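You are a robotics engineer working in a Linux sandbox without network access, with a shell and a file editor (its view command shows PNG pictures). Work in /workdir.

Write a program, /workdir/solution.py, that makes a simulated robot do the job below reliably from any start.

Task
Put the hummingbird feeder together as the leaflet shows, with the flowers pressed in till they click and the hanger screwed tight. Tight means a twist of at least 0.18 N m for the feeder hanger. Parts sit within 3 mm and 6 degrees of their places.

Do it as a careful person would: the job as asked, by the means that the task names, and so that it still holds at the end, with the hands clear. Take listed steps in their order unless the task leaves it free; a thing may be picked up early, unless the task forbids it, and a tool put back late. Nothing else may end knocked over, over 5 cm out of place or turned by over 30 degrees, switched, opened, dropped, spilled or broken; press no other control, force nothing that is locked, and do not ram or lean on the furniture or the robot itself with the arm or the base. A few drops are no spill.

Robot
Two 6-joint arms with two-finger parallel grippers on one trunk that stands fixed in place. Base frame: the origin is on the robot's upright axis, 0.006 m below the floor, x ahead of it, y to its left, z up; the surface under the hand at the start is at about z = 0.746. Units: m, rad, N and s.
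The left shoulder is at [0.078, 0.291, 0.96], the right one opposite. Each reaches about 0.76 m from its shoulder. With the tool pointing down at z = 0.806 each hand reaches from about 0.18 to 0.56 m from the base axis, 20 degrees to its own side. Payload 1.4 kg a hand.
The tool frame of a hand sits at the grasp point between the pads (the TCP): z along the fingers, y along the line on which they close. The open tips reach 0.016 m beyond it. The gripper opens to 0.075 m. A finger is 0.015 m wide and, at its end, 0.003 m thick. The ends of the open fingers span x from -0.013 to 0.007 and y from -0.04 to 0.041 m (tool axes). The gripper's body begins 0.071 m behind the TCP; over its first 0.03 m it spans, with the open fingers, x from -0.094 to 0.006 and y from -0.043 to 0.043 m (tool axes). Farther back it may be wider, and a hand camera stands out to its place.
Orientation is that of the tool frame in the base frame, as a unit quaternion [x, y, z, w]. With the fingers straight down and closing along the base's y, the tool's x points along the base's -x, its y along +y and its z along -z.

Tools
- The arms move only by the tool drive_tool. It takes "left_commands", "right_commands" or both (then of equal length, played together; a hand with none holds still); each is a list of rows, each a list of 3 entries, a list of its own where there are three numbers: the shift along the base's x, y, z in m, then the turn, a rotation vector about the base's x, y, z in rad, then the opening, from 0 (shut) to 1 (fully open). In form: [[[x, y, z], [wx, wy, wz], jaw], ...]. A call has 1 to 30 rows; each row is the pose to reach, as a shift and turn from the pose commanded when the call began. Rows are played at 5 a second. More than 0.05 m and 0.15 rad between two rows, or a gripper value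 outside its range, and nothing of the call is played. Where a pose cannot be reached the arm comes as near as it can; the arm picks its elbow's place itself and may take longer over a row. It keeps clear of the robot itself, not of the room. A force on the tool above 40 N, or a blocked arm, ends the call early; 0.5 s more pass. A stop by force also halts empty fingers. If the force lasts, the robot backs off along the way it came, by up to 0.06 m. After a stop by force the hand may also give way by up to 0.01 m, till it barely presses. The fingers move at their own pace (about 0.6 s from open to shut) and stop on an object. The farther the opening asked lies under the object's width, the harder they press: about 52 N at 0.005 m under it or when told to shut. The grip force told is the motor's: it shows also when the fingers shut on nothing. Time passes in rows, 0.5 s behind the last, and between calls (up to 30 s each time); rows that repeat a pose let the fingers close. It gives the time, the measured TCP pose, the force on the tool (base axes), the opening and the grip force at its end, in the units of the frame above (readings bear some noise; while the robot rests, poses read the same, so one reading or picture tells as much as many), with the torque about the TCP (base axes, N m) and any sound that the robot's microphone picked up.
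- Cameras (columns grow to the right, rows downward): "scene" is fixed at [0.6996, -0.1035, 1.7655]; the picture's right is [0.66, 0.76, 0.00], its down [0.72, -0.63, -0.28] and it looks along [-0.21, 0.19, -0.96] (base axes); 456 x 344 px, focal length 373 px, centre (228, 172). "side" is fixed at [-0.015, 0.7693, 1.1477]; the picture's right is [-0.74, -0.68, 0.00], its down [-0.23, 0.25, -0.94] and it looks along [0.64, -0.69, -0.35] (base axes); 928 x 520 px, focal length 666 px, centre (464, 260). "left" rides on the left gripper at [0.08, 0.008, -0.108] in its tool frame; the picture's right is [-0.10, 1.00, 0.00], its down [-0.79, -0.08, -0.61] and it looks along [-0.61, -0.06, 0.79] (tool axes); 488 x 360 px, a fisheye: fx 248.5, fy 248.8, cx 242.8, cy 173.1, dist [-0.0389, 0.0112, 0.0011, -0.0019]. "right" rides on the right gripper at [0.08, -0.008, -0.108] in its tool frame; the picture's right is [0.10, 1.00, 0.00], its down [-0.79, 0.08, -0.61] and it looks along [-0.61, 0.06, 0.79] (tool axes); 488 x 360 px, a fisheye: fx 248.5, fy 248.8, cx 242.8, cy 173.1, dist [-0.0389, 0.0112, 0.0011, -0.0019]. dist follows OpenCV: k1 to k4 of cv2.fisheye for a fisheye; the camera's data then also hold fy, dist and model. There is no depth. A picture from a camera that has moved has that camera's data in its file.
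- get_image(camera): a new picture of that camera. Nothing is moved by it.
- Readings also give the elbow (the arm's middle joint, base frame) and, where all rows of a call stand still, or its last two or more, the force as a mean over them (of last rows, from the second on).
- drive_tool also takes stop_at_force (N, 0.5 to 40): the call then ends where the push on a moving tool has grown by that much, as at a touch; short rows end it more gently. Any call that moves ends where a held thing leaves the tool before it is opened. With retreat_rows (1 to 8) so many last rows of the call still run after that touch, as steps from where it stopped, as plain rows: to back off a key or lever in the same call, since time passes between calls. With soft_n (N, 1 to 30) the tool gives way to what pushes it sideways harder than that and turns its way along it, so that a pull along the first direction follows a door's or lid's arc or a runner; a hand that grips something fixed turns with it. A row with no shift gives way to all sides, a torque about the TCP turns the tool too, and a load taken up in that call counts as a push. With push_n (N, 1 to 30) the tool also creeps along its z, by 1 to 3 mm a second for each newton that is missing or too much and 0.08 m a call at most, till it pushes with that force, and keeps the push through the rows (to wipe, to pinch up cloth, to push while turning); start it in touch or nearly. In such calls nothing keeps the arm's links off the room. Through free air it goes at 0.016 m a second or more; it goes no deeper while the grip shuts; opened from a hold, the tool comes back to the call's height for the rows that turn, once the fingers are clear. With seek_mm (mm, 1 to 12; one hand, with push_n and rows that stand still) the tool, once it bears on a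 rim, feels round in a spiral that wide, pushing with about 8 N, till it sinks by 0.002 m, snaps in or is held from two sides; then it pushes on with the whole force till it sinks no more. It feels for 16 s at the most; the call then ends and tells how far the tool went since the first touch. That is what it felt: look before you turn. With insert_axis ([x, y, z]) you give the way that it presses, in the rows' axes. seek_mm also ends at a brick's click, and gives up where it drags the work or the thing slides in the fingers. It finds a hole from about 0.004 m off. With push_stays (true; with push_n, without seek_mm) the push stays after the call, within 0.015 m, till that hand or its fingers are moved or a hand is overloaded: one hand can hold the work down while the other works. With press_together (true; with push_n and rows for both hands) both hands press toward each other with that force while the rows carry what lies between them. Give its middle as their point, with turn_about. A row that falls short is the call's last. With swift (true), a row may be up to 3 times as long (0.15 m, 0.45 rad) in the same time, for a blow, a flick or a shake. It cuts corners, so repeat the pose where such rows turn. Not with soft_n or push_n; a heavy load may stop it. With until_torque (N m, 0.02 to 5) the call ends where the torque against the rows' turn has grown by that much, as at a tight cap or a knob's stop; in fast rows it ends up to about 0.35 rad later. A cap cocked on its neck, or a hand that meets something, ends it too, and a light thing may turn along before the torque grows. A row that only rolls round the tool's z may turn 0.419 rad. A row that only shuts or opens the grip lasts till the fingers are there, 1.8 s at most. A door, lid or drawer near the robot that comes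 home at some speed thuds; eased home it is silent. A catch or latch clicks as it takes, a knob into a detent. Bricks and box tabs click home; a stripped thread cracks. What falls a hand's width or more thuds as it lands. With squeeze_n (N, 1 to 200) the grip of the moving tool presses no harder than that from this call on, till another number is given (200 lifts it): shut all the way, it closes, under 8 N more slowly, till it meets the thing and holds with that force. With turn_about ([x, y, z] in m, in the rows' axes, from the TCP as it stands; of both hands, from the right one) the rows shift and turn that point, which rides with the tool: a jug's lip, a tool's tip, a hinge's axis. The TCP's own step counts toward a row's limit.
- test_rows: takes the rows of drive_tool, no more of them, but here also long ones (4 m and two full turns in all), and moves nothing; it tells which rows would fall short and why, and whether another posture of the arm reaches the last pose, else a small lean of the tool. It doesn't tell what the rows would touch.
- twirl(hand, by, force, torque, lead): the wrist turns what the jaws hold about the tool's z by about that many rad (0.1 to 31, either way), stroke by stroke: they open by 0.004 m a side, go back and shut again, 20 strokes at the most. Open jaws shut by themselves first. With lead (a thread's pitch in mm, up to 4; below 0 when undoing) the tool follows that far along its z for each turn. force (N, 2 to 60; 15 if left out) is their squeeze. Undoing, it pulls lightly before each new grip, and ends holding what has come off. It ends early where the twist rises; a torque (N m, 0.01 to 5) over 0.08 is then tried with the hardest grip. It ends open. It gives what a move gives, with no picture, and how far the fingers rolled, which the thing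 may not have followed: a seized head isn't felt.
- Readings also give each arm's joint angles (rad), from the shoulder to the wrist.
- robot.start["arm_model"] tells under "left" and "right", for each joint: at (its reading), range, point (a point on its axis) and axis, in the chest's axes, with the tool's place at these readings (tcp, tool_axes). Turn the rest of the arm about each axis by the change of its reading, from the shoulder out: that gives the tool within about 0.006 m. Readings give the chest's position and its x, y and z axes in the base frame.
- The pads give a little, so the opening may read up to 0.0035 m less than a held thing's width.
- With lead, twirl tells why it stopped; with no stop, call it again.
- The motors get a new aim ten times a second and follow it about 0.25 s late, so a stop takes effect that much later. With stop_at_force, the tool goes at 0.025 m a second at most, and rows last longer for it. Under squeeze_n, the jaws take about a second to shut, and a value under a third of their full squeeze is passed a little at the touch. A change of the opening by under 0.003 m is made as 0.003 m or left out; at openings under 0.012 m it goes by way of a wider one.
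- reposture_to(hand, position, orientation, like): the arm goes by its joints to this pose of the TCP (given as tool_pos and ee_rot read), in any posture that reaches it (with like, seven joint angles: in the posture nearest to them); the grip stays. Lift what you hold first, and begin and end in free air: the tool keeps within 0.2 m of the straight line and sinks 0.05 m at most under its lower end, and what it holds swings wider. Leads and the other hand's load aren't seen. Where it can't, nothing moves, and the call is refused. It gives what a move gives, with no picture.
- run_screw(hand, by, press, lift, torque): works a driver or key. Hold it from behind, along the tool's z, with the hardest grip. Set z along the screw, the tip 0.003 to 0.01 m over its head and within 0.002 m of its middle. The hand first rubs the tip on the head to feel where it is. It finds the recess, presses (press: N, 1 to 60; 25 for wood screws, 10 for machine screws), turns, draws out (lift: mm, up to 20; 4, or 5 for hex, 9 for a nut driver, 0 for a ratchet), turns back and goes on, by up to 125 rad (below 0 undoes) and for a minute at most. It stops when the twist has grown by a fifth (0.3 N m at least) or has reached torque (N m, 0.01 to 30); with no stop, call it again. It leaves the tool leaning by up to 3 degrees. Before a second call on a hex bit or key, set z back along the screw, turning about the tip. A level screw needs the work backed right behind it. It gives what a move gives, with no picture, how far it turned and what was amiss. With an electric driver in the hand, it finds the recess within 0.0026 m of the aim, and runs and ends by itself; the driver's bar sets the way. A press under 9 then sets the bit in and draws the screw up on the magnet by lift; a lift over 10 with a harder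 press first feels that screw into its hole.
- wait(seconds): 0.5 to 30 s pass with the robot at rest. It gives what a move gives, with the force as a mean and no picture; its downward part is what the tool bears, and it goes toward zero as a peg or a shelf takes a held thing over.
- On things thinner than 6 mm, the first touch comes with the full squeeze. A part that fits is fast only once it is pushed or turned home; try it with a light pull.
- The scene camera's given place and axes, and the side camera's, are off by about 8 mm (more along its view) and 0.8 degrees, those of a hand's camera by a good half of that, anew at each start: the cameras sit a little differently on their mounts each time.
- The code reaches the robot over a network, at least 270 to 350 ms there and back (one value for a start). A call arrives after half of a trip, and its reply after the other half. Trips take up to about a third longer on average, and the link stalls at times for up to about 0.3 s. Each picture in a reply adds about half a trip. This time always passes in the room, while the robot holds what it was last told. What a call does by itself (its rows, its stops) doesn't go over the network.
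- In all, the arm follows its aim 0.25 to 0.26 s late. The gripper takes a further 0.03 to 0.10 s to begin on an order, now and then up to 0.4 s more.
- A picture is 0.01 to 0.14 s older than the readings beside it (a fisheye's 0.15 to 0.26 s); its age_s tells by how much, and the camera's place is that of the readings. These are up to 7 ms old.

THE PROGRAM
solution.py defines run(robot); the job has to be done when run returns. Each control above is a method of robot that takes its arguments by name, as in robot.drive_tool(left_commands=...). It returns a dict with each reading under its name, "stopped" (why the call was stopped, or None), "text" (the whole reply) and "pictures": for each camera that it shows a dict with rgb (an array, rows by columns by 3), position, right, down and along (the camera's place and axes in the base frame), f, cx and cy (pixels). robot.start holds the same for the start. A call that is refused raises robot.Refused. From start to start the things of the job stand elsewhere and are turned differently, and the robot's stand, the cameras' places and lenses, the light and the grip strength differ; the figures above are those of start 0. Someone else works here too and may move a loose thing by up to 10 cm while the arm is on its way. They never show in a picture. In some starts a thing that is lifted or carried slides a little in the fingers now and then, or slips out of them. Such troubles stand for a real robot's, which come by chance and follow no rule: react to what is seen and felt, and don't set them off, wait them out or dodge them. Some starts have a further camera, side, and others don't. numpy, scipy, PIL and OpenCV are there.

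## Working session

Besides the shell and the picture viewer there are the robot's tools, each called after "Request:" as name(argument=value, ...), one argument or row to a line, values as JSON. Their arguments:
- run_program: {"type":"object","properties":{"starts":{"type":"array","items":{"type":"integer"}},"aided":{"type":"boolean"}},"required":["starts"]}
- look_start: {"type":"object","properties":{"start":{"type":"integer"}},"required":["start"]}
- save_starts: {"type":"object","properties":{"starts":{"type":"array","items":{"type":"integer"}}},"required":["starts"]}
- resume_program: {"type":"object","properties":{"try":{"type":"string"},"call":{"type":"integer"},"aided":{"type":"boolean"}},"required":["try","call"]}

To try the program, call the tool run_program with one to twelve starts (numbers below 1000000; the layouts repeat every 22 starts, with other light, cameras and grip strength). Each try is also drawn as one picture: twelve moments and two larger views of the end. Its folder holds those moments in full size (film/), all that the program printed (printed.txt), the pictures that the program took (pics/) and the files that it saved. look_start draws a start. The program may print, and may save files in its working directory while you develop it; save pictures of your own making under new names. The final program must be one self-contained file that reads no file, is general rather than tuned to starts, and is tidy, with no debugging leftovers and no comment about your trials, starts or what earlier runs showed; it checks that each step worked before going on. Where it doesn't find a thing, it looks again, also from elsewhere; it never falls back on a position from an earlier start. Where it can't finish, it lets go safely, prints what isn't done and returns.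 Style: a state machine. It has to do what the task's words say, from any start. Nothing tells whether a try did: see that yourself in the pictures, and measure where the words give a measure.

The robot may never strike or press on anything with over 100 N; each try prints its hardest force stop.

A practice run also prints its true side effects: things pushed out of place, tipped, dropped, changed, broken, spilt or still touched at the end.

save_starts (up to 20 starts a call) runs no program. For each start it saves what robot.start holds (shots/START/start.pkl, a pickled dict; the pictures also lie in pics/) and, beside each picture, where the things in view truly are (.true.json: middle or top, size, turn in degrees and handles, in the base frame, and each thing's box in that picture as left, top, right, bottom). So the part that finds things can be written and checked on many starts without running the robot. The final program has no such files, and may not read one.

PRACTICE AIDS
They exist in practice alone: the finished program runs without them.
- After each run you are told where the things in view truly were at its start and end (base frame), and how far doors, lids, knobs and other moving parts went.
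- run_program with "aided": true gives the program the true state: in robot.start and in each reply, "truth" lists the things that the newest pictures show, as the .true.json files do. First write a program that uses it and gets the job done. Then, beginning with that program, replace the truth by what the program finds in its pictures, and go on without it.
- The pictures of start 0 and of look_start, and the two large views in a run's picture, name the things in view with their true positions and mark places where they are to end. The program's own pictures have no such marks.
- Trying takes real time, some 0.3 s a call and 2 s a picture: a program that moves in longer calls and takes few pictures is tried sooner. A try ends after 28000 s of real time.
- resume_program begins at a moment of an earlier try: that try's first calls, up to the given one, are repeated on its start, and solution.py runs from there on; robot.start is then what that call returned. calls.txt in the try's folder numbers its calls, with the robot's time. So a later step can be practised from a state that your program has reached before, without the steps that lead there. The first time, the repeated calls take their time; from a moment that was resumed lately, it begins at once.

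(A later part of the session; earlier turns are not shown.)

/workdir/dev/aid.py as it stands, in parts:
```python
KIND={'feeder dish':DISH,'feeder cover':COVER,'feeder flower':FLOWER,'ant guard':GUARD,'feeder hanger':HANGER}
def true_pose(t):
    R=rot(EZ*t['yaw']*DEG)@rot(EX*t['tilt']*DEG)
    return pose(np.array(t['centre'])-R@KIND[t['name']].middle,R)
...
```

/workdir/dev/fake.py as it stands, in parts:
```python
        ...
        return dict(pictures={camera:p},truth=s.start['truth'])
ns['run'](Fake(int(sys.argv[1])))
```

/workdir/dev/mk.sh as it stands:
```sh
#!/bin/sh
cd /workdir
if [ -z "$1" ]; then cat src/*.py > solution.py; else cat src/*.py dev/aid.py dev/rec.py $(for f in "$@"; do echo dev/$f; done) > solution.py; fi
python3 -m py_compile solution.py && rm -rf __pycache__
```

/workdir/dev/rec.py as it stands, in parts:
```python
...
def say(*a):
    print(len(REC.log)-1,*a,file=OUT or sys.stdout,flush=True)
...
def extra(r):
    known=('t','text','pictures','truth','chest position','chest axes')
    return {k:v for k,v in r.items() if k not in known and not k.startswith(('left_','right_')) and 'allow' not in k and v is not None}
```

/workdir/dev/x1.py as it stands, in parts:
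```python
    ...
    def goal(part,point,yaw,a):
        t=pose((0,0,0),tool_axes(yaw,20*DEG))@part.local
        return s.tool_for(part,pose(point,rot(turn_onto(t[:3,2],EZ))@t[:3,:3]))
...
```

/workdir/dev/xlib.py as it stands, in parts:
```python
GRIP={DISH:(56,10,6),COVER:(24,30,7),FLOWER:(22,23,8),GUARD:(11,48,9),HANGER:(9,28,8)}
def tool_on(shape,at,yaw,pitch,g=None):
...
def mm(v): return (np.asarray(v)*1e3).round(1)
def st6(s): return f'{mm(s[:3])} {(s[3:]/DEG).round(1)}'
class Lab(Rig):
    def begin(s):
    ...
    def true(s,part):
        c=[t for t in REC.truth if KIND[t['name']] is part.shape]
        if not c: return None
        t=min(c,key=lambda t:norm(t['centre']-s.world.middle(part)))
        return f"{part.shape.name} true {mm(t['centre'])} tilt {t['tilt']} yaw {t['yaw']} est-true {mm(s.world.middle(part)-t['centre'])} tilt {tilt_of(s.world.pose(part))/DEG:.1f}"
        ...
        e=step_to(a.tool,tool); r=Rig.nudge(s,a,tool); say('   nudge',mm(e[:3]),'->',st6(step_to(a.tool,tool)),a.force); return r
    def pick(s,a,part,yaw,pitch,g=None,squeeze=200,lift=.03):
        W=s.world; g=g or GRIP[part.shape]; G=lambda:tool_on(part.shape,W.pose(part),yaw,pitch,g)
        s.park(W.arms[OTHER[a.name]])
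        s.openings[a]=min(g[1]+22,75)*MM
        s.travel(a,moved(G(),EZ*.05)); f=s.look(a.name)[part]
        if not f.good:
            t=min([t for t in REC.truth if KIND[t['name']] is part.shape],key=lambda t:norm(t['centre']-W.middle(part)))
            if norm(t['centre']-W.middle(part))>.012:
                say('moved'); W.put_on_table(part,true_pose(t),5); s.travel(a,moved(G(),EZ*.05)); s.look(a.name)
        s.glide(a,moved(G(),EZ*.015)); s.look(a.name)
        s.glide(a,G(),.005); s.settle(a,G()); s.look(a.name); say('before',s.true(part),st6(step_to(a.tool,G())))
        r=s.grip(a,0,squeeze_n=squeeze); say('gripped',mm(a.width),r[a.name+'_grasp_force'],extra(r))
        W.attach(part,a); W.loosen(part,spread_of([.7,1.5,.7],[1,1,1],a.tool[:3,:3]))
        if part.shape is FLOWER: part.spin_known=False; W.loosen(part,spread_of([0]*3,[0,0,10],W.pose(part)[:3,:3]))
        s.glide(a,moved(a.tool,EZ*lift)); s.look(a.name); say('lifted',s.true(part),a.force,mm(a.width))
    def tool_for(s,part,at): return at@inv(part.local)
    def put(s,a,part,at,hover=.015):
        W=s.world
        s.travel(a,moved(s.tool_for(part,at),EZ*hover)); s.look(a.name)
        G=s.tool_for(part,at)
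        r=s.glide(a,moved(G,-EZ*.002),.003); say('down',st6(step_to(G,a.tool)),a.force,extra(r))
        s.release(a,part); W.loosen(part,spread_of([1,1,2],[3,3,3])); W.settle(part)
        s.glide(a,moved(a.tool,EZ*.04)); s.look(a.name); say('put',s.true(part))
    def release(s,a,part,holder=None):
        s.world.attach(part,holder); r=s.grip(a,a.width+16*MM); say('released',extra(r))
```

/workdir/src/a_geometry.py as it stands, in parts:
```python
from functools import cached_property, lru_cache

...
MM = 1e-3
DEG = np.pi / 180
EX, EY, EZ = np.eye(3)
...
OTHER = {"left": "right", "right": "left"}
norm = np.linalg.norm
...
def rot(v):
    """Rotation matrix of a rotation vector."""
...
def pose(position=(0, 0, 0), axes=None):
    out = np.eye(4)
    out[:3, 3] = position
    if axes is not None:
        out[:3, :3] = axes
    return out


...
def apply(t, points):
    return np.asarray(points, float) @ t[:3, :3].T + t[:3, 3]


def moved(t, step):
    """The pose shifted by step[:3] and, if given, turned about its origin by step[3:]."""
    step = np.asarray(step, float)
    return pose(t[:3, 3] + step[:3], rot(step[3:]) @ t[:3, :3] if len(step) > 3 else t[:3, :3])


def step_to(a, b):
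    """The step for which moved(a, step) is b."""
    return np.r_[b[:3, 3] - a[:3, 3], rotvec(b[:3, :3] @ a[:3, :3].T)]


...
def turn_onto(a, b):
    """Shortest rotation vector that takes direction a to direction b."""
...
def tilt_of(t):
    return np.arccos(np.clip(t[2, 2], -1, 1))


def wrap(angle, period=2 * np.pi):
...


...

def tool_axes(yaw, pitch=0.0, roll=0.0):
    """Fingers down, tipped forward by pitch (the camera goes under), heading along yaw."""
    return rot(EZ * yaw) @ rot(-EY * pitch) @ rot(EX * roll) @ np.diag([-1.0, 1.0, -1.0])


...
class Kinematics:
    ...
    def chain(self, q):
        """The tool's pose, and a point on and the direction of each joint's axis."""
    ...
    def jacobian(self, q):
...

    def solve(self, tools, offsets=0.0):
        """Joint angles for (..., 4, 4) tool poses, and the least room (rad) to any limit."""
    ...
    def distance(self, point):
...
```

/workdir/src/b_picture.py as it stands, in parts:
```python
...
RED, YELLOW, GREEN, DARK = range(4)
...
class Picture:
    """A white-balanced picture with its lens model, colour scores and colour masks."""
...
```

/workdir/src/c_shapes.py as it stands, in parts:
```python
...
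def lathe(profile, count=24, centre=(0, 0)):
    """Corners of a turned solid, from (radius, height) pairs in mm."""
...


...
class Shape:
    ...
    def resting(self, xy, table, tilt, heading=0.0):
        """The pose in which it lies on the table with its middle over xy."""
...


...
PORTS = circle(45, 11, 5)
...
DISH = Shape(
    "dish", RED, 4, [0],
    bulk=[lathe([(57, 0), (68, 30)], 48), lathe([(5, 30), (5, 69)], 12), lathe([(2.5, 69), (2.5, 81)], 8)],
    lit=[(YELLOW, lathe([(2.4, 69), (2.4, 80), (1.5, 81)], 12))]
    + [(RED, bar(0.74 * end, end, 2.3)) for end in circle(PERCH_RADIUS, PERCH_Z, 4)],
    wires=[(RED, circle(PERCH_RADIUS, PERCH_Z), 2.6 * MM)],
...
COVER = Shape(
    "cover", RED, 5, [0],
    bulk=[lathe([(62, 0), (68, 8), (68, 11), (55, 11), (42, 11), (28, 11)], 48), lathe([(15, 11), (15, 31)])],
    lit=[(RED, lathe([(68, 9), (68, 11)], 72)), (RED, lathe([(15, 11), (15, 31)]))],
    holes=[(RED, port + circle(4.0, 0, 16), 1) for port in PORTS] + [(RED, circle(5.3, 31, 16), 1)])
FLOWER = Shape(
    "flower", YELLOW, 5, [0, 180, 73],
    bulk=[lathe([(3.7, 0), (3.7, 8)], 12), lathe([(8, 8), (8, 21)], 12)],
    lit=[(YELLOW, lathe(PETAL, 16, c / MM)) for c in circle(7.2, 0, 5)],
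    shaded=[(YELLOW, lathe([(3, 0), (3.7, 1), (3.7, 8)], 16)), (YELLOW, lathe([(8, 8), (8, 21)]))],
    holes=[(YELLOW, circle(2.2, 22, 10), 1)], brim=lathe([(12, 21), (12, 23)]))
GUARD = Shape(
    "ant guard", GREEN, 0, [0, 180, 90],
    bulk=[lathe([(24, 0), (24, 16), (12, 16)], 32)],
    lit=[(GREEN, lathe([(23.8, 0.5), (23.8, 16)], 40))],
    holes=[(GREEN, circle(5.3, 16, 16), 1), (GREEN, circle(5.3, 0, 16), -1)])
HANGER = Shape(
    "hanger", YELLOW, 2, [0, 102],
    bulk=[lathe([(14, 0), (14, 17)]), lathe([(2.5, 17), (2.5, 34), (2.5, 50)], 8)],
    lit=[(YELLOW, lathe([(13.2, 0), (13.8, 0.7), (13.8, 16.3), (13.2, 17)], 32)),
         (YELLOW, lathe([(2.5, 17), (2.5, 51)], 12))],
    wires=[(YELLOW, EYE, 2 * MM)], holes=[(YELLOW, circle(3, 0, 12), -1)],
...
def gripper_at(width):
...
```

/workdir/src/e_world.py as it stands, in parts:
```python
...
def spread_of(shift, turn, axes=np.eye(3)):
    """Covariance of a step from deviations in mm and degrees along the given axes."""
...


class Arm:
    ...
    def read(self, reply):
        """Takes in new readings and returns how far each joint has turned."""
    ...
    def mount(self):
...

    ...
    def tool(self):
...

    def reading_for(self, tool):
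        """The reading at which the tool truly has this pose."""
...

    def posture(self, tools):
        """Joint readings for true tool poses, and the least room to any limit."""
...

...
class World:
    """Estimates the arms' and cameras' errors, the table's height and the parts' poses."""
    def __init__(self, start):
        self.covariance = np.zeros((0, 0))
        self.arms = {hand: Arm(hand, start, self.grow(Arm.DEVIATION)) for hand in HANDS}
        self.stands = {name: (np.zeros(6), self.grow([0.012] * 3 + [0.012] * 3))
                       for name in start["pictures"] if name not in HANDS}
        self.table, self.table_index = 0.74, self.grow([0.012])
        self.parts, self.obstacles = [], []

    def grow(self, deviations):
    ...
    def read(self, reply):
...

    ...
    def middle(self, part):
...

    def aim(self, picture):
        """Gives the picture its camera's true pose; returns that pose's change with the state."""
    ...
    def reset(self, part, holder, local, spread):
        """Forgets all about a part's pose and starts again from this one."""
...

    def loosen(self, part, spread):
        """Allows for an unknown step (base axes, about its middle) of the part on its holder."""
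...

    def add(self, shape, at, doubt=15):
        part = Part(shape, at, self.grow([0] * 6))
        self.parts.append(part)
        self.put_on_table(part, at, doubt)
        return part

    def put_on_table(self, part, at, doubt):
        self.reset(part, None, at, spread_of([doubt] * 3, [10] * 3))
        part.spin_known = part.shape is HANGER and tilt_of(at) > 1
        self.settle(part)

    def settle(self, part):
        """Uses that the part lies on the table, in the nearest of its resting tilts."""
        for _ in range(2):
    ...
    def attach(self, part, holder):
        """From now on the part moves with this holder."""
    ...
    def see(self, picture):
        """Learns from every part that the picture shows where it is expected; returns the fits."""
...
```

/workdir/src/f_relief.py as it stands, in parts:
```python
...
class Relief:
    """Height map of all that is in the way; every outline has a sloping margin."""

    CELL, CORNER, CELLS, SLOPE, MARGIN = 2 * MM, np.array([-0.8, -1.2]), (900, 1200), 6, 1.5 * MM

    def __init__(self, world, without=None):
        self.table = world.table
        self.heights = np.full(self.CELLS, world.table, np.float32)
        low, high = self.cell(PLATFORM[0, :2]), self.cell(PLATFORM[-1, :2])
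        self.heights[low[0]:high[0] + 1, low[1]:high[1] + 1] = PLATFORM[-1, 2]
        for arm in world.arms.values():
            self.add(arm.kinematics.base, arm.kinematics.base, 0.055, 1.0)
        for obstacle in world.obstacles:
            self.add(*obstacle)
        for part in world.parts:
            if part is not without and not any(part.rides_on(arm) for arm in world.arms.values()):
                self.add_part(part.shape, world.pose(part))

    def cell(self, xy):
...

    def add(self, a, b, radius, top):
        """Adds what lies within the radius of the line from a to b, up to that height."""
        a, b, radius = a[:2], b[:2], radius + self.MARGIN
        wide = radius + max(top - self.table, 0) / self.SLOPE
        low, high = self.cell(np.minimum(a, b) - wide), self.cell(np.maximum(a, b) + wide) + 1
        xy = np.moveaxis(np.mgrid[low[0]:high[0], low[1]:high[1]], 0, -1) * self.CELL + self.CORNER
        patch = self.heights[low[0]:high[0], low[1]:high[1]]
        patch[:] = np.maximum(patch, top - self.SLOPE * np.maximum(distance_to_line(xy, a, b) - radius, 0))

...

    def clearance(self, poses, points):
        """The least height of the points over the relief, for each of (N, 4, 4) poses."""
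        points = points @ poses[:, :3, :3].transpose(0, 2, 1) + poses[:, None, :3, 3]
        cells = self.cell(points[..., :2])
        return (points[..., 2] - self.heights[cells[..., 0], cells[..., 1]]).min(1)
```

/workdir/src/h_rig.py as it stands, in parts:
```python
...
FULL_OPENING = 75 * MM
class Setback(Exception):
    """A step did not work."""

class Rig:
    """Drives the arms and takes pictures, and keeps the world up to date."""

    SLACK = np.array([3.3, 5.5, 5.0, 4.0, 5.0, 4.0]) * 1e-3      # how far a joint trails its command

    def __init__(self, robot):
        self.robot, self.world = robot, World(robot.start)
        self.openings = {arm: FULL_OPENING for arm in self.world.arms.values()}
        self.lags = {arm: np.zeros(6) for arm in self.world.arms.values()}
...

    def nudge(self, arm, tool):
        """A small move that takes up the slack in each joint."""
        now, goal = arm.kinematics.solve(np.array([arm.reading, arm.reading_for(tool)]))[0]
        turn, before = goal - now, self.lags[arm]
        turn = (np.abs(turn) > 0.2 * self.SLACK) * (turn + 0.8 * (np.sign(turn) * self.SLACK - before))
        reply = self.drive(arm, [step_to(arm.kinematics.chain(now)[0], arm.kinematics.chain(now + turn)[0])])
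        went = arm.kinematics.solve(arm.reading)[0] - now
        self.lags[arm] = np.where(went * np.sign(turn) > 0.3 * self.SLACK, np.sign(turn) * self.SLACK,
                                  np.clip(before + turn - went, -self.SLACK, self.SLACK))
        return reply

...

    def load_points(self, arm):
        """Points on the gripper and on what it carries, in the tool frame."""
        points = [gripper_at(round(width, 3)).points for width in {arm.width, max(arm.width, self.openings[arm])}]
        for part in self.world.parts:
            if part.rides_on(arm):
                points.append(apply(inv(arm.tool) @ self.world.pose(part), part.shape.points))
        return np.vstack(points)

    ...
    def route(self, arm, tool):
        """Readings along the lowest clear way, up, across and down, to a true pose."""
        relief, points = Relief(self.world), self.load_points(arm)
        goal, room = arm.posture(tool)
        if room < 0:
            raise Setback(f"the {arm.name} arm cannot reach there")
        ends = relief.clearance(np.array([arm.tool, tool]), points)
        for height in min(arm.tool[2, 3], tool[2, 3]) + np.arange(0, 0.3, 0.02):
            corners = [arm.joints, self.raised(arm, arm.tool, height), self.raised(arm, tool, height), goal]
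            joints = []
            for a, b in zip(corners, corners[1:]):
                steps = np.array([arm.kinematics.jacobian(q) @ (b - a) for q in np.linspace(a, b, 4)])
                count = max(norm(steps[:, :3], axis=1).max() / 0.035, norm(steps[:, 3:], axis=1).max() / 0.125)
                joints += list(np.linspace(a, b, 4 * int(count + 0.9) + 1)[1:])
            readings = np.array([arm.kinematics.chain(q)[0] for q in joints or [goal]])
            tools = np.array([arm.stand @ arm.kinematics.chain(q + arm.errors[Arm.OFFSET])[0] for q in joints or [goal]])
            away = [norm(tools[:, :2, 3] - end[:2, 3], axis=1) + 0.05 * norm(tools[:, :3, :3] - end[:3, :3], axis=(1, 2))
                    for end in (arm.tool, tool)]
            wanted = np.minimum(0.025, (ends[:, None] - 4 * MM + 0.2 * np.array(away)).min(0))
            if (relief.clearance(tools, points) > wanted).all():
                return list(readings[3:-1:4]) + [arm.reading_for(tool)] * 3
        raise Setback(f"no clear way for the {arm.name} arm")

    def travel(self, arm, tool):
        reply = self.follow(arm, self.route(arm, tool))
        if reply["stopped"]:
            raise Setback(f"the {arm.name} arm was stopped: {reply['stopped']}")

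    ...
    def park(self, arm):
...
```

```bash
cd /workdir
python3 - <<'E'
p='/workdir/src/h_rig.py'; s=open(p).read()
a=s.index('class Rig:'); b=s.index('    def load_points')
s=s[:a]+'''class Servo:
    """Turns wanted joint readings into rows, allowing for the joints' friction and softness."""

    SLACK = np.array([2.0, 6.5, 2.5, 4.5, 4.0, 4.0]) * 1e-3      # rad by which a joint trails
    GIVE = 1 / np.array([80, 80, 80, 10, 10, 10])                # rad for each N m

    def __init__(self, arm):
        self.arm, self.kinematics = arm, arm.kinematics
        self.opening, self.trim = FULL_OPENING, np.zeros(6)
        self.restart()

    def restart(self):
        """Takes the measured pose as the commanded one."""
        self.command, self.aim = self.arm.reading, self.kinematics.solve(self.arm.reading)[0]
        self.lag, self.push = np.zeros(6), 0.0

    def rows(self, path, pushes):
        origin, rows = self.command, []
        for joints, push in zip(path, pushes):
            self.lag = np.clip(self.lag + 2 * (joints - self.aim), -self.SLACK, self.SLACK)
            self.aim, self.push = joints, push
            strain = -push * self.GIVE * self.kinematics.jacobian(joints)[2]
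            self.command = self.kinematics.chain(joints + self.lag + self.trim + strain)[0]
            step = step_to(origin, self.command)
            rows.append([step[:3].tolist(), step[3:].tolist(), float(np.clip(self.opening / FULL_OPENING, 0, 1))])
        return rows

    def correct(self):
        """Learns from where a move through free air has ended."""
        miss = self.aim - self.kinematics.solve(self.arm.reading)[0]
        self.trim = np.clip(self.trim + 0.25 * np.clip(miss, -0.012, 0.012), -0.02, 0.02)


class Rig:
    """Drives the arms and takes pictures, and keeps the world up to date."""

    def __init__(self, robot):
        self.robot, self.world = robot, World(robot.start)
        self.servos = {arm: Servo(arm) for arm in self.world.arms.values()}
        self.sounds = []

    def call(self, control, **arguments):
        try:
            reply = getattr(self.robot, control)(**arguments)
        except self.robot.Refused as refusal:
            raise Setback(f"{control} was refused: {refusal}") from refusal
        if control != "get_image":
            self.world.read(reply)
        if reply.get("heard"):
            self.sounds.append(str(reply["heard"]))
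        return reply

    def picture(self, camera):
        picture = Picture(camera, self.call("get_image", camera=camera)["pictures"][camera])
        self.world.aim(picture)
        return picture

    def look(self, camera):
        return self.world.see(self.picture(camera))

    def follow(self, arm, path, push=0.0, free=True, **options):
        """Drives through joint readings, a row for each, while the downward push (N) changes evenly."""
        servo = self.servos[arm]
        pushes = np.linspace(servo.push, push, len(path) + 1)[1:]
        for i in range(0, len(path), 30):
            rows = servo.rows(path[i:i + 30], pushes[i:i + 30])
            reply = self.call("drive_tool", **{arm.name + "_commands": rows}, **options)
            if reply["stopped"]:
                servo.restart()
                return reply["stopped"]
        if free:
            servo.correct()
        return None

    def hold(self, arm, rows=1, push=0.0, **options):
        return self.follow(arm, [self.servos[arm].aim] * rows, push, free=False, **options)

    def grip(self, arm, opening, **options):
        self.servos[arm].opening = opening
        return self.hold(arm, 2, **options)

    def glide(self, arm, tool, pace=0.008, **options):
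        """Goes straight to a true pose, by at most the pace in a row."""
        kinematics = arm.kinematics
        origin = kinematics.chain(self.servos[arm].aim)[0]
        step = step_to(origin, arm.reading_for(tool))
        count = int(1.5 * max(norm(step[:3]) / pace, norm(step[3:]) / 0.1)) + 2
        shares = (1 - np.cos(np.linspace(0, np.pi, count + 1)[1:])) / 2
        return self.follow(arm, kinematics.solve(np.array([moved(origin, step * s) for s in shares]))[0], **options)

    def settle(self, arm, tool, tolerance=1.0 * MM, tries=5):
        """Glides to a pose and corrects the place till it is within the tolerance (twice that in height)."""
        for _ in range(tries):
            self.glide(arm, tool, 0.005)
            if norm(step_to(arm.tool, tool)[:3] * [1, 1, 0.5]) < tolerance:
                break

'''+s[b:]
s=s.replace("self.openings[arm])}]","self.servos[arm].opening)}]")
s=s.replace('''            readings = np.array([arm.kinematics.chain(q)[0] for q in joints or [goal]])
''','')
s=s.replace("return list(readings[3:-1:4]) + [arm.reading_for(tool)] * 3","return joints[3:-1:4] + joints[-2:-1] + [arm.kinematics.solve(arm.reading_for(tool))[0]] * 2")
s=s.replace('"""Readings along','"""Joint readings along')
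s=s.replace('''        reply = self.follow(arm, self.route(arm, tool))
        if reply["stopped"]:
            raise Setback(f"the {arm.name} arm was stopped: {reply['stopped']}")''','''        stopped = self.follow(arm, self.route(arm, tool))
        if stopped:
            raise Setback(stopped)''')
open(p,'w').write(s)
E
cat > src/g_plan.py <<'E'
# ---------------------------------------------------------------------------
# Planning grasps and regrasps
#
# The fingers always close on a level line across a part's axis.  Pitch and tilt are
# angles about that line, so a grasp keeps their difference, its lean.
# ---------------------------------------------------------------------------
Grip = namedtuple("Grip", "height width depth")      # along the axis, across it, beyond the TCP
Hold = namedtuple("Hold", "cost arm yaw pitch tilt point gap")

GRIPS = {shape: Grip(*np.multiply(grip, MM)) for shape, grip in {
    DISH: (56, 10, 6), COVER: (24, 31, 7), FLOWER: (21.5, 24, 8), GUARD: (11, 48, 9), HANGER: (11, 28, 8)}.items()}
CALYX_GRIP = Grip(12.5 * MM, 19 * MM, 10 * MM)
# Tilts (degrees) at which a part may be let go over the table, and the tilts it then settles at.
RELEASES = {DISH: {0: 0}, COVER: {0: 0}, FLOWER: {0: 0, 75: 75, 90: 75, 100: 75},
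            GUARD: {0: 0, 10: 0, 90: 90, 100: 90}, HANGER: {0: 0, 15: 0, 20: 0, 25: 0, 100: 100}}
YAWS = np.arange(-180, 180, 15) * DEG
PITCHES = np.arange(-40, 61, 5) * DEG
REGRASP_COST = 4.0


def grip_for(shape, lean):
    """A flower that is taken from its stem's side is held under its petals."""
    return CALYX_GRIP if shape is FLOWER and abs(wrap(lean)) > 100 * DEG else GRIPS[shape]


def tool_at(point, yaw, pitch, grip):
    axes = tool_axes(yaw, pitch)
    return pose(point - axes[:, 2] * grip.depth, axes)


def tilt_along(at, yaw):
    """A part's tilt, positive where its foot points along the yaw."""
    return np.arctan2(-at[:3, 2] @ rot(EZ * yaw)[:, 0], at[2, 2])


def grasp_key(arm, lean):
    return arm, round(lean / (5 * DEG)) % 72


class Planner:
    """Finds the cheapest chain of grasps that brings one part to where it is wanted."""

    def __init__(self, world, part):
        self.world, self.part, self.shape = world, part, part.shape
        self.tight, self.roomy = Relief(world, part, 1.5 * MM), Relief(world, part, 7 * MM)
        self.next = {}           # grasp -> (cost to the end, hold in which it is let go, whether that is the goal)

    def holds(self, at, yaws, pitches=PITCHES):
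        """The ways in which the arms can hold the part at this pose."""
        options = [(yaw, pitch, tilt_along(at, yaw)) for yaw in yaws for pitch in pitches]
        return self.rate([Hold(0, None, yaw, pitch, tilt, apply(at, EZ * grip_for(self.shape, pitch - tilt).height), 0)
                          for yaw, pitch, tilt in options])

    def rate(self, holds):
        """Keeps the holds that are within reach and clear, each with its arm, finger gap and cost."""
        tools = np.array([tool_at(h.point, h.yaw, h.pitch, grip_for(self.shape, h.pitch - h.tilt)) for h in holds])
        rooms = {arm: arm.posture(tools)[1] for arm in self.world.arms.values()}
        some = np.flatnonzero(np.maximum(*rooms.values()) > 0.01)
        width = GRIPS[self.shape].width
        crowding, gaps = np.full(len(holds), np.inf), np.zeros(len(holds))
        for cost, relief, gap in ((0, self.roomy, 22 * MM), (1, self.tight, 18 * MM), (2.5, self.tight, 9 * MM)):
            clear = relief.clearance(tools[some], gripper_at(width + gap).points) > 1 * MM
            crowding[some[clear]], gaps[some[clear]], some = cost, gap, some[~clear]
        rated = []
        for arm, room in rooms.items():
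            for i in np.flatnonzero((room > 0.01) & (crowding < np.inf)):
                hold, bearing = holds[i], arm.kinematics.bearing(holds[i].point)
                if bearing * np.sign(arm.kinematics.base[1]) > -65 * DEG:
                    cost = (crowding[i] + 0.1 / (room[i] + 0.04) + 0.25 * wrap(hold.yaw - bearing)**2
                            + ((hold.pitch - 8 * DEG) / (45 * DEG))**4)
                    rated.append(hold._replace(cost=cost, arm=arm, gap=gaps[i]))
        return rated

    def spots(self):
        """Some free places on the table, each the roomiest of its neighbourhood."""
        places = self.world.table_places()
        reach = np.min([arm.kinematics.distance(places) for arm in self.world.arms.values()], 0)
        worth = np.minimum(self.tight.room(places), 0.09) - 0.2 * np.abs(reach - 0.35)
        spots = []
        while len(spots) < 8 and worth.max() > 0.015:
            spots.append(places[worth.argmax()])
            worth[norm(places - spots[-1], axis=1) < 0.08] = 0
        return spots

    def offer(self, hold, cost, final):
        key = grasp_key(hold.arm, hold.pitch - hold.tilt)
        if cost < self.next.get(key, (np.inf,))[0]:
            self.next[key] = cost, hold, final

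    def cost_from(self, hold):
        return hold.cost + self.next.get(grasp_key(hold.arm, hold.pitch - hold.tilt), (np.inf,))[0]

    def add_goals(self, holds):
        for hold in holds:
            self.offer(hold, hold.cost, True)

    def add_regrasps(self):
        """Adds the ways that put the part down on the table and take it up again."""
        releases = {sign * a: sign * b for a, b in RELEASES[self.shape].items() for sign in (1, -1)}
        stops = []
        for number, spot in enumerate(self.spots()):
            for tilt, rest in releases.items():
                at = self.shape.resting(spot, self.world.table, abs(tilt) * DEG)
                heights = [apply(at, EZ * grip_for(self.shape, pitch - tilt * DEG).height)[2] for pitch in PITCHES]
                for hold in self.rate([Hold(0, None, yaw, pitch, tilt * DEG, np.r_[spot, height], 0)
                                       for yaw in YAWS for pitch, height in zip(PITCHES, heights)]):
                    heading = round(hold.yaw / DEG + 180 * (rest < 0)) % 360 if rest else None
                    stops.append((hold, (number, heading), abs(tilt - rest)))
        for _ in range(3):
            onward = {}
            for hold, place, fall in stops:
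                if not fall:
                    onward[place] = min(onward.get(place, np.inf), self.cost_from(hold))
            for hold, place, fall in stops:
                self.offer(hold, hold.cost + REGRASP_COST + (fall / 15)**2 + onward.get(place, np.inf), False)

    def best_pick(self):
        """The best way to take the part up from where it lies, or None."""
        at = self.world.pose(self.part)
        heading = np.arctan2(at[1, 2], at[0, 2])
        holds = self.holds(at, YAWS if abs(at[2, 2]) > 0.98 else [heading, heading + np.pi])
        if min(map(self.cost_from, holds), default=0) > REGRASP_COST + 1:
            self.add_regrasps()
        return min((hold for hold in holds if self.cost_from(hold) < np.inf), key=self.cost_from, default=None)

    def best_release(self):
        """For the part in the hand: the hold in which to let it go, and whether that is the goal."""
        key = grasp_key(self.part.holder, np.arctan2(-self.part.local[0, 2], -self.part.local[2, 2]))
        if key not in self.next:
            self.add_regrasps()
        return self.next.get(key, (0, None, False))[1:]


E
python3 - <<'E'
p='/workdir/src/f_relief.py'; s=open(p).read()
s=s.replace("CELL, CORNER, CELLS, SLOPE, MARGIN = 2 * MM, np.array([-0.8, -1.2]), (900, 1200), 6, 1.5 * MM","CELL, CORNER, CELLS, SLOPE = 2 * MM, np.array([-0.8, -1.2]), (900, 1200), 6")
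s=s.replace("without=None):\n        self.table = world.table","without=None, margin=1.5 * MM):\n        self.table, self.margin = world.table, margin").replace("self.MARGIN","self.margin")
s=s.replace('''    def clearance(''','''    def room(self, places):
        """How far each place is from the nearest thing."""
        cells = self.cell(places)
        free = (self.heights < self.table + 1 * MM).astype(np.uint8)
        return cv2.distanceTransform(free, cv2.DIST_L2, 5)[cells[:, 0], cells[:, 1]] * self.CELL

    def clearance(''')
open(p,'w').write(s)
p='/workdir/src/a_geometry.py'; s=open(p).read()
s=s.replace("from functools","from collections import namedtuple\nfrom functools")
s=s.replace('''def tool_axes(yaw, pitch=0.0, roll=0.0):''','''@lru_cache(maxsize=4096)
def tool_axes(yaw, pitch):''').replace(" @ rot(EX * roll) @"," @")
open(p,'w').write(s)
p='/workdir/src/e_world.py'; s=open(p).read()
s=s.replace("self.parts, self.obstacles = [], []","self.parts, self.obstacles = [], []\n        self.footprints = []         # places where something has been seen to stand on the table")
s=s.replace('''        self.put_on_table(part, at, doubt)
        return part
''','''        self.put_on_table(part, at, doubt)
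        self.footprints += list(apply(at, shape.hulls[0].corners)[:, :2])
        return part

    def table_places(self):
        """A grid of places that are known to be on the table."""
        sides = ConvexHull(self.footprints).equations
        places = np.mgrid[-0.5:0.8:0.01, -1:1:0.01].reshape(2, -1).T
        return places[(places @ sides[:, :2].T + sides[:, 2]).max(1) < 0]
''')
open(p,'w').write(s)
p='/workdir/src/c_shapes.py'; s=open(p).read()
s=s.replace("bulk=[lathe([(3.7, 0), (3.7, 8)], 12), lathe([(8, 8), (8, 21)], 12)]","bulk=[lathe([(4, 0), (4, 10.5)], 12), lathe([(9, 10.5), (9, 21)], 12)]")
s=s.replace("lathe([(3, 0), (3.7, 1), (3.7, 8)], 16)), (YELLOW, lathe([(8, 8), (8, 21)]))","lathe([(3.2, 0), (4, 1), (4, 10.5)], 16)), (YELLOW, lathe([(9, 10.5), (9, 21)]))")
open(p,'w').write(s)
p='/workdir/dev/xlib.py'; s=open(p).read()
a=s.index("    def nudge(");b=s.index("    def pick(")
s=s[:a]+s[b:]
s=s.replace("s.openings[a]=","s.servos[a].opening=").replace("s.glide(a,G(),.005); s.settle(a,G())","s.settle(a,G())")
s=s.replace("r[a.name+'_grasp_force'],extra(r)","REC.last[a.name+'_grasp_force'],r").replace("extra(r)","extra(REC.last)")
s=s.replace("s.glide(a,moved(G,-EZ*.002),.003)","s.glide(a,moved(G,-EZ*.001),.003,free=False)")
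s=s.replace("HANGER:(9,28,8)","HANGER:(11,28,8)")
s+='''    def plumb(s,part,point,yaw,tilt=0):
        """tool pose that has the held part's origin at point with that tilt"""
        lean=np.arctan2(-part.local[0,2],-part.local[2,2])
        t=pose((0,0,0),tool_axes(yaw,lean+tilt))@part.local
        return s.tool_for(part,pose(point,rot(turn_onto(t[:3,2],-tool_axes(yaw,tilt)[:,2]))@t[:3,:3]))
    def bring(s,part,goals,squeeze=200):
        W=s.world
        for i in range(5):
            t0=time.time(); P=Planner(W,part); P.add_goals(goals(P)); h=P.best_pick(); say('pick',h.arm.name,h.yaw/DEG,h.pitch/DEG,h.tilt/DEG,P.cost_from(h),time.time()-t0)
            g=np.array(grip_for(part.shape,h.pitch-h.tilt))/MM; g[1]+=h.gap/MM-22; a=h.arm
            s.pick(a,part,h.yaw,h.pitch,tuple(g),squeeze)
            c,h,final=P.next[grasp_key(a,h.pitch-h.tilt)]; say('release',final,h.yaw/DEG,h.pitch/DEG,h.tilt/DEG,h.point)
            if final: return h
            def at():
                t=s.plumb(part,(0,0,0),h.yaw,h.tilt)@part.local
                return moved(t,np.r_[(h.point-apply(t,EZ*g[0]*MM))[:2],W.table-apply(t,part.shape.points)[:,2].min()])
            s.travel(a,moved(s.tool_for(part,at()),EZ*.025)); W.loosen(part,spread_of([.3]*3,[1,4,1],a.tool[:3,:3])); s.look(a.name); say(s.true(part))
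            s.put(a,part,at(),.01)
            t=min([t for t in REC.truth if KIND[t['name']] is part.shape],key=lambda t:norm(t['centre']-W.middle(part)))
            if t['tilt']==0 and part.shape is HANGER: W.put_on_table(part,true_pose(t),3)
    def onto_rod(s,part,z0):
        W=s.world; dish=s.P[DISH][0]
        h=s.bring(part,lambda P:[h._replace(cost=h.cost+((h.pitch-.3)/.35)**2) for h in P.holds(moved(W.pose(dish),EZ*z0*MM),YAWS)]); a=h.arm
        G=lambda z:s.plumb(part,apply(W.pose(dish),EZ*z*MM),h.yaw)
        s.travel(a,G(105)); s.look(a.name); s.settle(a,G(86)); s.look(a.name); say(s.true(part),s.true(dish))
        for z in (76,64,z0-1):
            s.glide(a,G(z),.003 if z>60 else .008,free=False); say(z,st6(step_to(G(z),a.tool)),a.force,extra(REC.last))
        s.release(a,part,dish); W.loosen(part,spread_of([1,1,3],[2,2,2])); W.loosen(dish,spread_of([2,2,0],[0,0,2]))
        s.glide(a,moved(a.tool,EZ*.05)); s.look(a.name); say(s.true(part),s.true(dish),mm(part.local[:3,3]))
    def closeups(s,a,part,views):
        W=s.world; s.park(W.arms[OTHER[a.name]]); s.servos[a].opening=.075
        for dyaw,pitch,elev,dist in views:
            m=W.middle(part); yaw=a.kinematics.bearing(m)+dyaw*DEG; ax=tool_axes(yaw,pitch*DEG)
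            eye=m+dist*(EZ*np.sin(elev*DEG)-rot(EZ*yaw)[:,0]*np.cos(elev*DEG)); T=pose(eye-ax@a.mount[:3,3],ax)
            c=Relief(W).clearance(T[None],gripper_at(.075).points)[0]
            if c<.006 or a.posture(T)[1]<.02: say('skip view',c); continue
            s.travel(a,moved(T,EZ*.012)); s.glide(a,T); s.hold(a,2); s.look(a.name); say('closeup',part.shape.name)
'''
open(p,'w').write(s)
E
cat > dev/x3.py <<'E'
@recorded
def run(robot):
    s=Lab(robot); s.begin(); W=s.world; L,R=s.L,s.R
    dish,cover,guard,hg=(s.P[k][0] for k in(DISH,COVER,GUARD,HANGER))
    mode={0.3228:'A',0.3029:'B',0.2937:'C',0.3441:'D'}[robot.start['left_tool_pos'][0]]
    rack={'A':((.47,-.075),(.475,-.265)),'B':((.48,.03),(.485,-.16)),'C':((.465,-.01),(.45,-.2)),'D':((.485,.03),(.505,-.16))}[mode]
    W.obstacles.append((np.array(rack[0]),np.array(rack[1]),.022,W.table+.016))
    if mode=='D':
        V=[(0,0,75,.06),(0,10,45,.06),(20,30,25,.06),(-20,42,12,.065),(30,42,12,.065)]
        fl=sorted(s.P[FLOWER],key=lambda p:R.kinematics.distance(W.middle(p)))
        s.closeups(R,[p for p in fl if tilt_of(W.pose(p))<1][0],V)
        for a in (L,R): s.closeups(a,[p for p in fl if tilt_of(W.pose(p))>1][0],V)
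        s.closeups(L,hg,[(0,0,75,.08),(-30,10,45,.08),(-45,30,25,.08),(-45,42,12,.08)]); s.closeups(R,hg,[(-30,10,45,.08),(-30,40,15,.08),(45,40,15,.08)])
        s.closeups(R,guard,[(0,0,75,.08),(0,20,45,.08),(0,42,15,.08)])
        s.closeups(L,cover,[(0,0,75,.11),(0,20,35,.11),(0,52,5,.12)])
        s.closeups(L,dish,[(0,0,75,.14),(0,25,35,.12),(0,60,0,.14)])
    s.onto_rod(cover,23)
    if mode in 'CD':
        free=list(PORTS)
        for f in sorted(s.P[FLOWER],key=lambda p:tilt_of(W.pose(p))):
            def goals(P): return [h._replace(cost=h.cost+((h.pitch-.38)/.3)**2) for q in free for h in P.holds(moved(W.pose(cover),W.pose(cover)[:3,:3]@(q-EZ*.0105)),YAWS,PITCHES[8:18])]
            h=s.bring(f,goals,200 if mode=='C' else 25); a=h.arm
            port=free.pop(int(np.argmin([norm((apply(W.pose(cover),q)-h.point)[:2]) for q in free])))
            G=lambda z:s.plumb(f,apply(W.pose(cover),port+EZ*z*MM),h.yaw)
            s.travel(a,G(25)); s.look(a.name)
            for k in range(5):
                s.settle(a,G(5)); s.look(a.name); say(s.true(f),s.true(cover))
                s.glide(a,G(-5),.002,push=1.5,free=False); e=step_to(G(0),a.tool); s.picture(a.name); say('touch',st6(e),a.force,s.true(f))
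                if e[2]<-.003: break
                W.loosen(dish,spread_of([1,1,0],[0,0,1])); W.loosen(f,spread_of([.5]*3,[1,4,1],a.tool[:3,:3]))
            n0=len(s.sounds)
            s.glide(a,G(-10.5),.003,push=3,free=False)
            for n in(6,9,13,18,24,30):
                s.hold(a,3,push=n); s.call('wait',seconds=.5); say('push',n,st6(step_to(G(0),a.tool)),a.force,s.sounds[n0:])
                if len(s.sounds)>n0 and len(free)!=4: break
            s.hold(a,6); s.picture(a.name); say('eased',st6(step_to(G(0),a.tool)),s.true(f),s.true(cover))
            s.release(a,f,cover); W.reset(f,cover,pose(port-EZ*.0105),spread_of([.3,.3,2],[1,1,10])); f.spin_known=False; W.loosen(dish,spread_of([4,4,0],[0,0,3]));W.loosen(cover,spread_of([0,0,0],[0,0,4]))
            s.glide(a,moved(a.tool,EZ*.05)); s.look(a.name); say(s.true(f),mm(f.local[:3,3]-port),s.sounds[n0:])
        return
    s.onto_rod(guard,54)
    h=s.bring(hg,lambda P:[h for h in P.holds(moved(W.pose(dish),EZ*.07),YAWS,[0.]) if h.arm is L]); a=L
    b=a.kinematics.bearing(W.middle(dish))
    G=lambda z,y=0:s.plumb(hg,apply(W.pose(dish),EZ*z*MM),b+y*DEG)
    s.travel(a,G(110,90)); s.look(a.name)
    for k in range(4):
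        s.settle(a,G(86,90)); s.look(a.name); say(s.true(hg),s.true(dish))
        s.glide(a,G(74,90),.002,push=1.5,free=False); e=step_to(G(0,90),a.tool); s.picture(a.name); say('touch',st6(e),a.force,s.true(hg),s.sounds)
        if e[2]<.0795: break
    z=e[2]/MM; push=4 if mode=='A' else 10
    for stroke in range(12):
        s.hold(a,3,push=push)
        for y0 in(90,30,-30):
            path=[a.kinematics.solve(a.reading_for(G(z,y)))[0] for y in np.linspace(y0,y0-60,10)[1:]]
            st=s.follow(a,path+path[-1:]*2,push,free=False); s.picture('side')
            t={t['name']:t for t in REC.truth}
            say(stroke,y0-60,push,st6(step_to(G(0,y0-60),a.tool)),a.force,a.moment,st,s.sounds,*[(mm(t[k]['centre']),t[k]['yaw'],t[k]['tilt']) for k in('feeder hanger','feeder dish') if k in t])
        z=step_to(G(0,-90),a.tool)[2]/MM
        s.hold(a,4); s.grip(a,.042)
        W.attach(hg,dish); W.loosen(dish,spread_of([3,3,0],[0,0,10])); dish.spin_known=cover.spin_known=False; W.loosen(cover,spread_of([0,0,0],[0,0,10]))
        W.reset(hg,dish,pose(EZ*z*MM),spread_of([.3,.3,2],[1,1,20])); hg.spin_known=False
        T=lambda y:tool_at(apply(W.pose(dish),EZ*(z+12)*MM),b+y*DEG,0.,GRIPS[HANGER])
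        s.follow(a,[a.kinematics.solve(a.reading_for(T(y)))[0] for y in np.linspace(-90,90,26)[1:]]); s.hold(a,1); s.look(a.name)
        s.settle(a,T(90)); s.grip(a,0); W.attach(hg,a)
        if stroke>=5: push=min(push+5,32)
    s.grip(a,.05); s.glide(a,moved(a.tool,EZ*.09))
E
dev/mk.sh xlib.py x3.py; cd dev; cat > prof.py <<'E'
import cProfile,pstats,sys,runpy,signal
def h(*a): raise KeyboardInterrupt
signal.signal(signal.SIGALRM,h); signal.alarm(int(sys.argv[1])); sys.argv=sys.argv[2:]
p=cProfile.Profile()
try: p.runcall(runpy.run_path,sys.argv[0],run_name='__main__')
except KeyboardInterrupt: pass
pstats.Stats(p).sort_stats('cumtime').print_stats(32)
E
export OMP_NUM_THREADS=1; sed -i "s/^ns\['run'\]/if len(sys.argv)>2: ns['World'].see=lambda s,p:{q:type('F',(),dict(good=True,share=0)) for q in s.parts}\nns['run']/" fake.py; time python3 fake.py 1 q | grep -v 'see' | cut -c1-170 | grep -e pick -e release\  -A0 -e Error -e File| tail -30;  python3 fake.py 6 q | grep -v 'see' | cut -c1-170 | grep -e pick -e release\  -e Error -e File -e skip| tail -50
```

```text
25 pick left 0.0 20.0 0.0 0.20156488960217508 0.08839988708496094
--
36 release True -29.999999999999996 20.0 0.0 [0.48 0.08 0.78]
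--
49 pick right 0.0 25.0 0.0 0.491255952736076 0.07410120964050293
--
61 release True 45.0 25.0 0.0 [0.48 0.08 0.8 ]
--
74 pick right 45.0 50.0 102.0 13.356654377041991 1.1524527072906494
--
86 release False 90.0 -35.0 14.999999999999998 [ 0.39 -0.16  0.75]
--
94 pick left -59.99999999999999 20.0 0.02822506358374391 5.4524179058407745 1.1514580249786377
--
  File "/workdir/solution.py", line 1298, in run
--
  File "/workdir/solution.py", line 1442, in run
--
  File "/workdir/solution.py", line 1375, in bring
    s.pick(a,part,h.yaw,h.pitch,tuple(g),squeeze)
--
  File "/workdir/solution.py", line 1344, in pick
--
  File "/workdir/solution.py", line 1251, in travel
--
  File "/workdir/solution.py", line 1233, in route
--
  File "/workdir/solution.py", line 1233, in route
25 skip view -0.054170759837201765
25 skip view -0.05506120581787932
25 skip view -0.03346391059493525
25 skip view -0.017686886989186745
25 skip view -0.017686886989186745
25 skip view -0.05469028129416853
25 skip view -0.055722667079160404
25 skip view -0.03434525487118523
25 skip view -0.018650326680074603
25 skip view -0.018650326680074603
25 skip view -0.054170759837201654
25 skip view -0.05506120581787921
25 skip view -0.03346391059493514
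25 skip view -0.017686886989186634
25 skip view -0.03551633754226169
25 skip view -0.037225228257507514
25 skip view -0.0434339949445498
25 skip view -0.027746353125491674
25 skip view -0.017385114806928614
25 skip view -0.0623018763346358
25 skip view -0.01711590178497857
25 skip view -0.01711590178497857
25 skip view -0.038353645617434484
25 skip view -0.026470235169090972
25 skip view -0.013997025590153589
25 skip view -0.013394205986947627
25 skip view -0.02422748626650495
25 skip view -0.004246228446436406
29 skip view -0.0024939135041400773
33 pick left 29.999999999999996 20.0 0.0 0.2576878486617722 0.0866856575012207
44 release True -14.999999999999998 20.0 0.0 [0.39 0.23 0.78]
  File "/workdir/solution.py", line 1298, in run
  File "/workdir/solution.py", line 1423, in run
  File "/workdir/solution.py", line 1373, in bring
    t0=time.time(); P=Planner(W,part); P.add_goals(goals(P)); h=P.best_pick(); say('pick',h.arm.name,h.yaw/DEG,h.pitch/DEG,h.tilt/DEG,P.cost_from(h),time.time()-t0)
AttributeError: 'NoneType' object has no attribute 'arm'
AttributeError: 'NoneType' object has no attribute 'arm'
real	0m4.603s
user	0m4.470s
sys	0m0.105s
```

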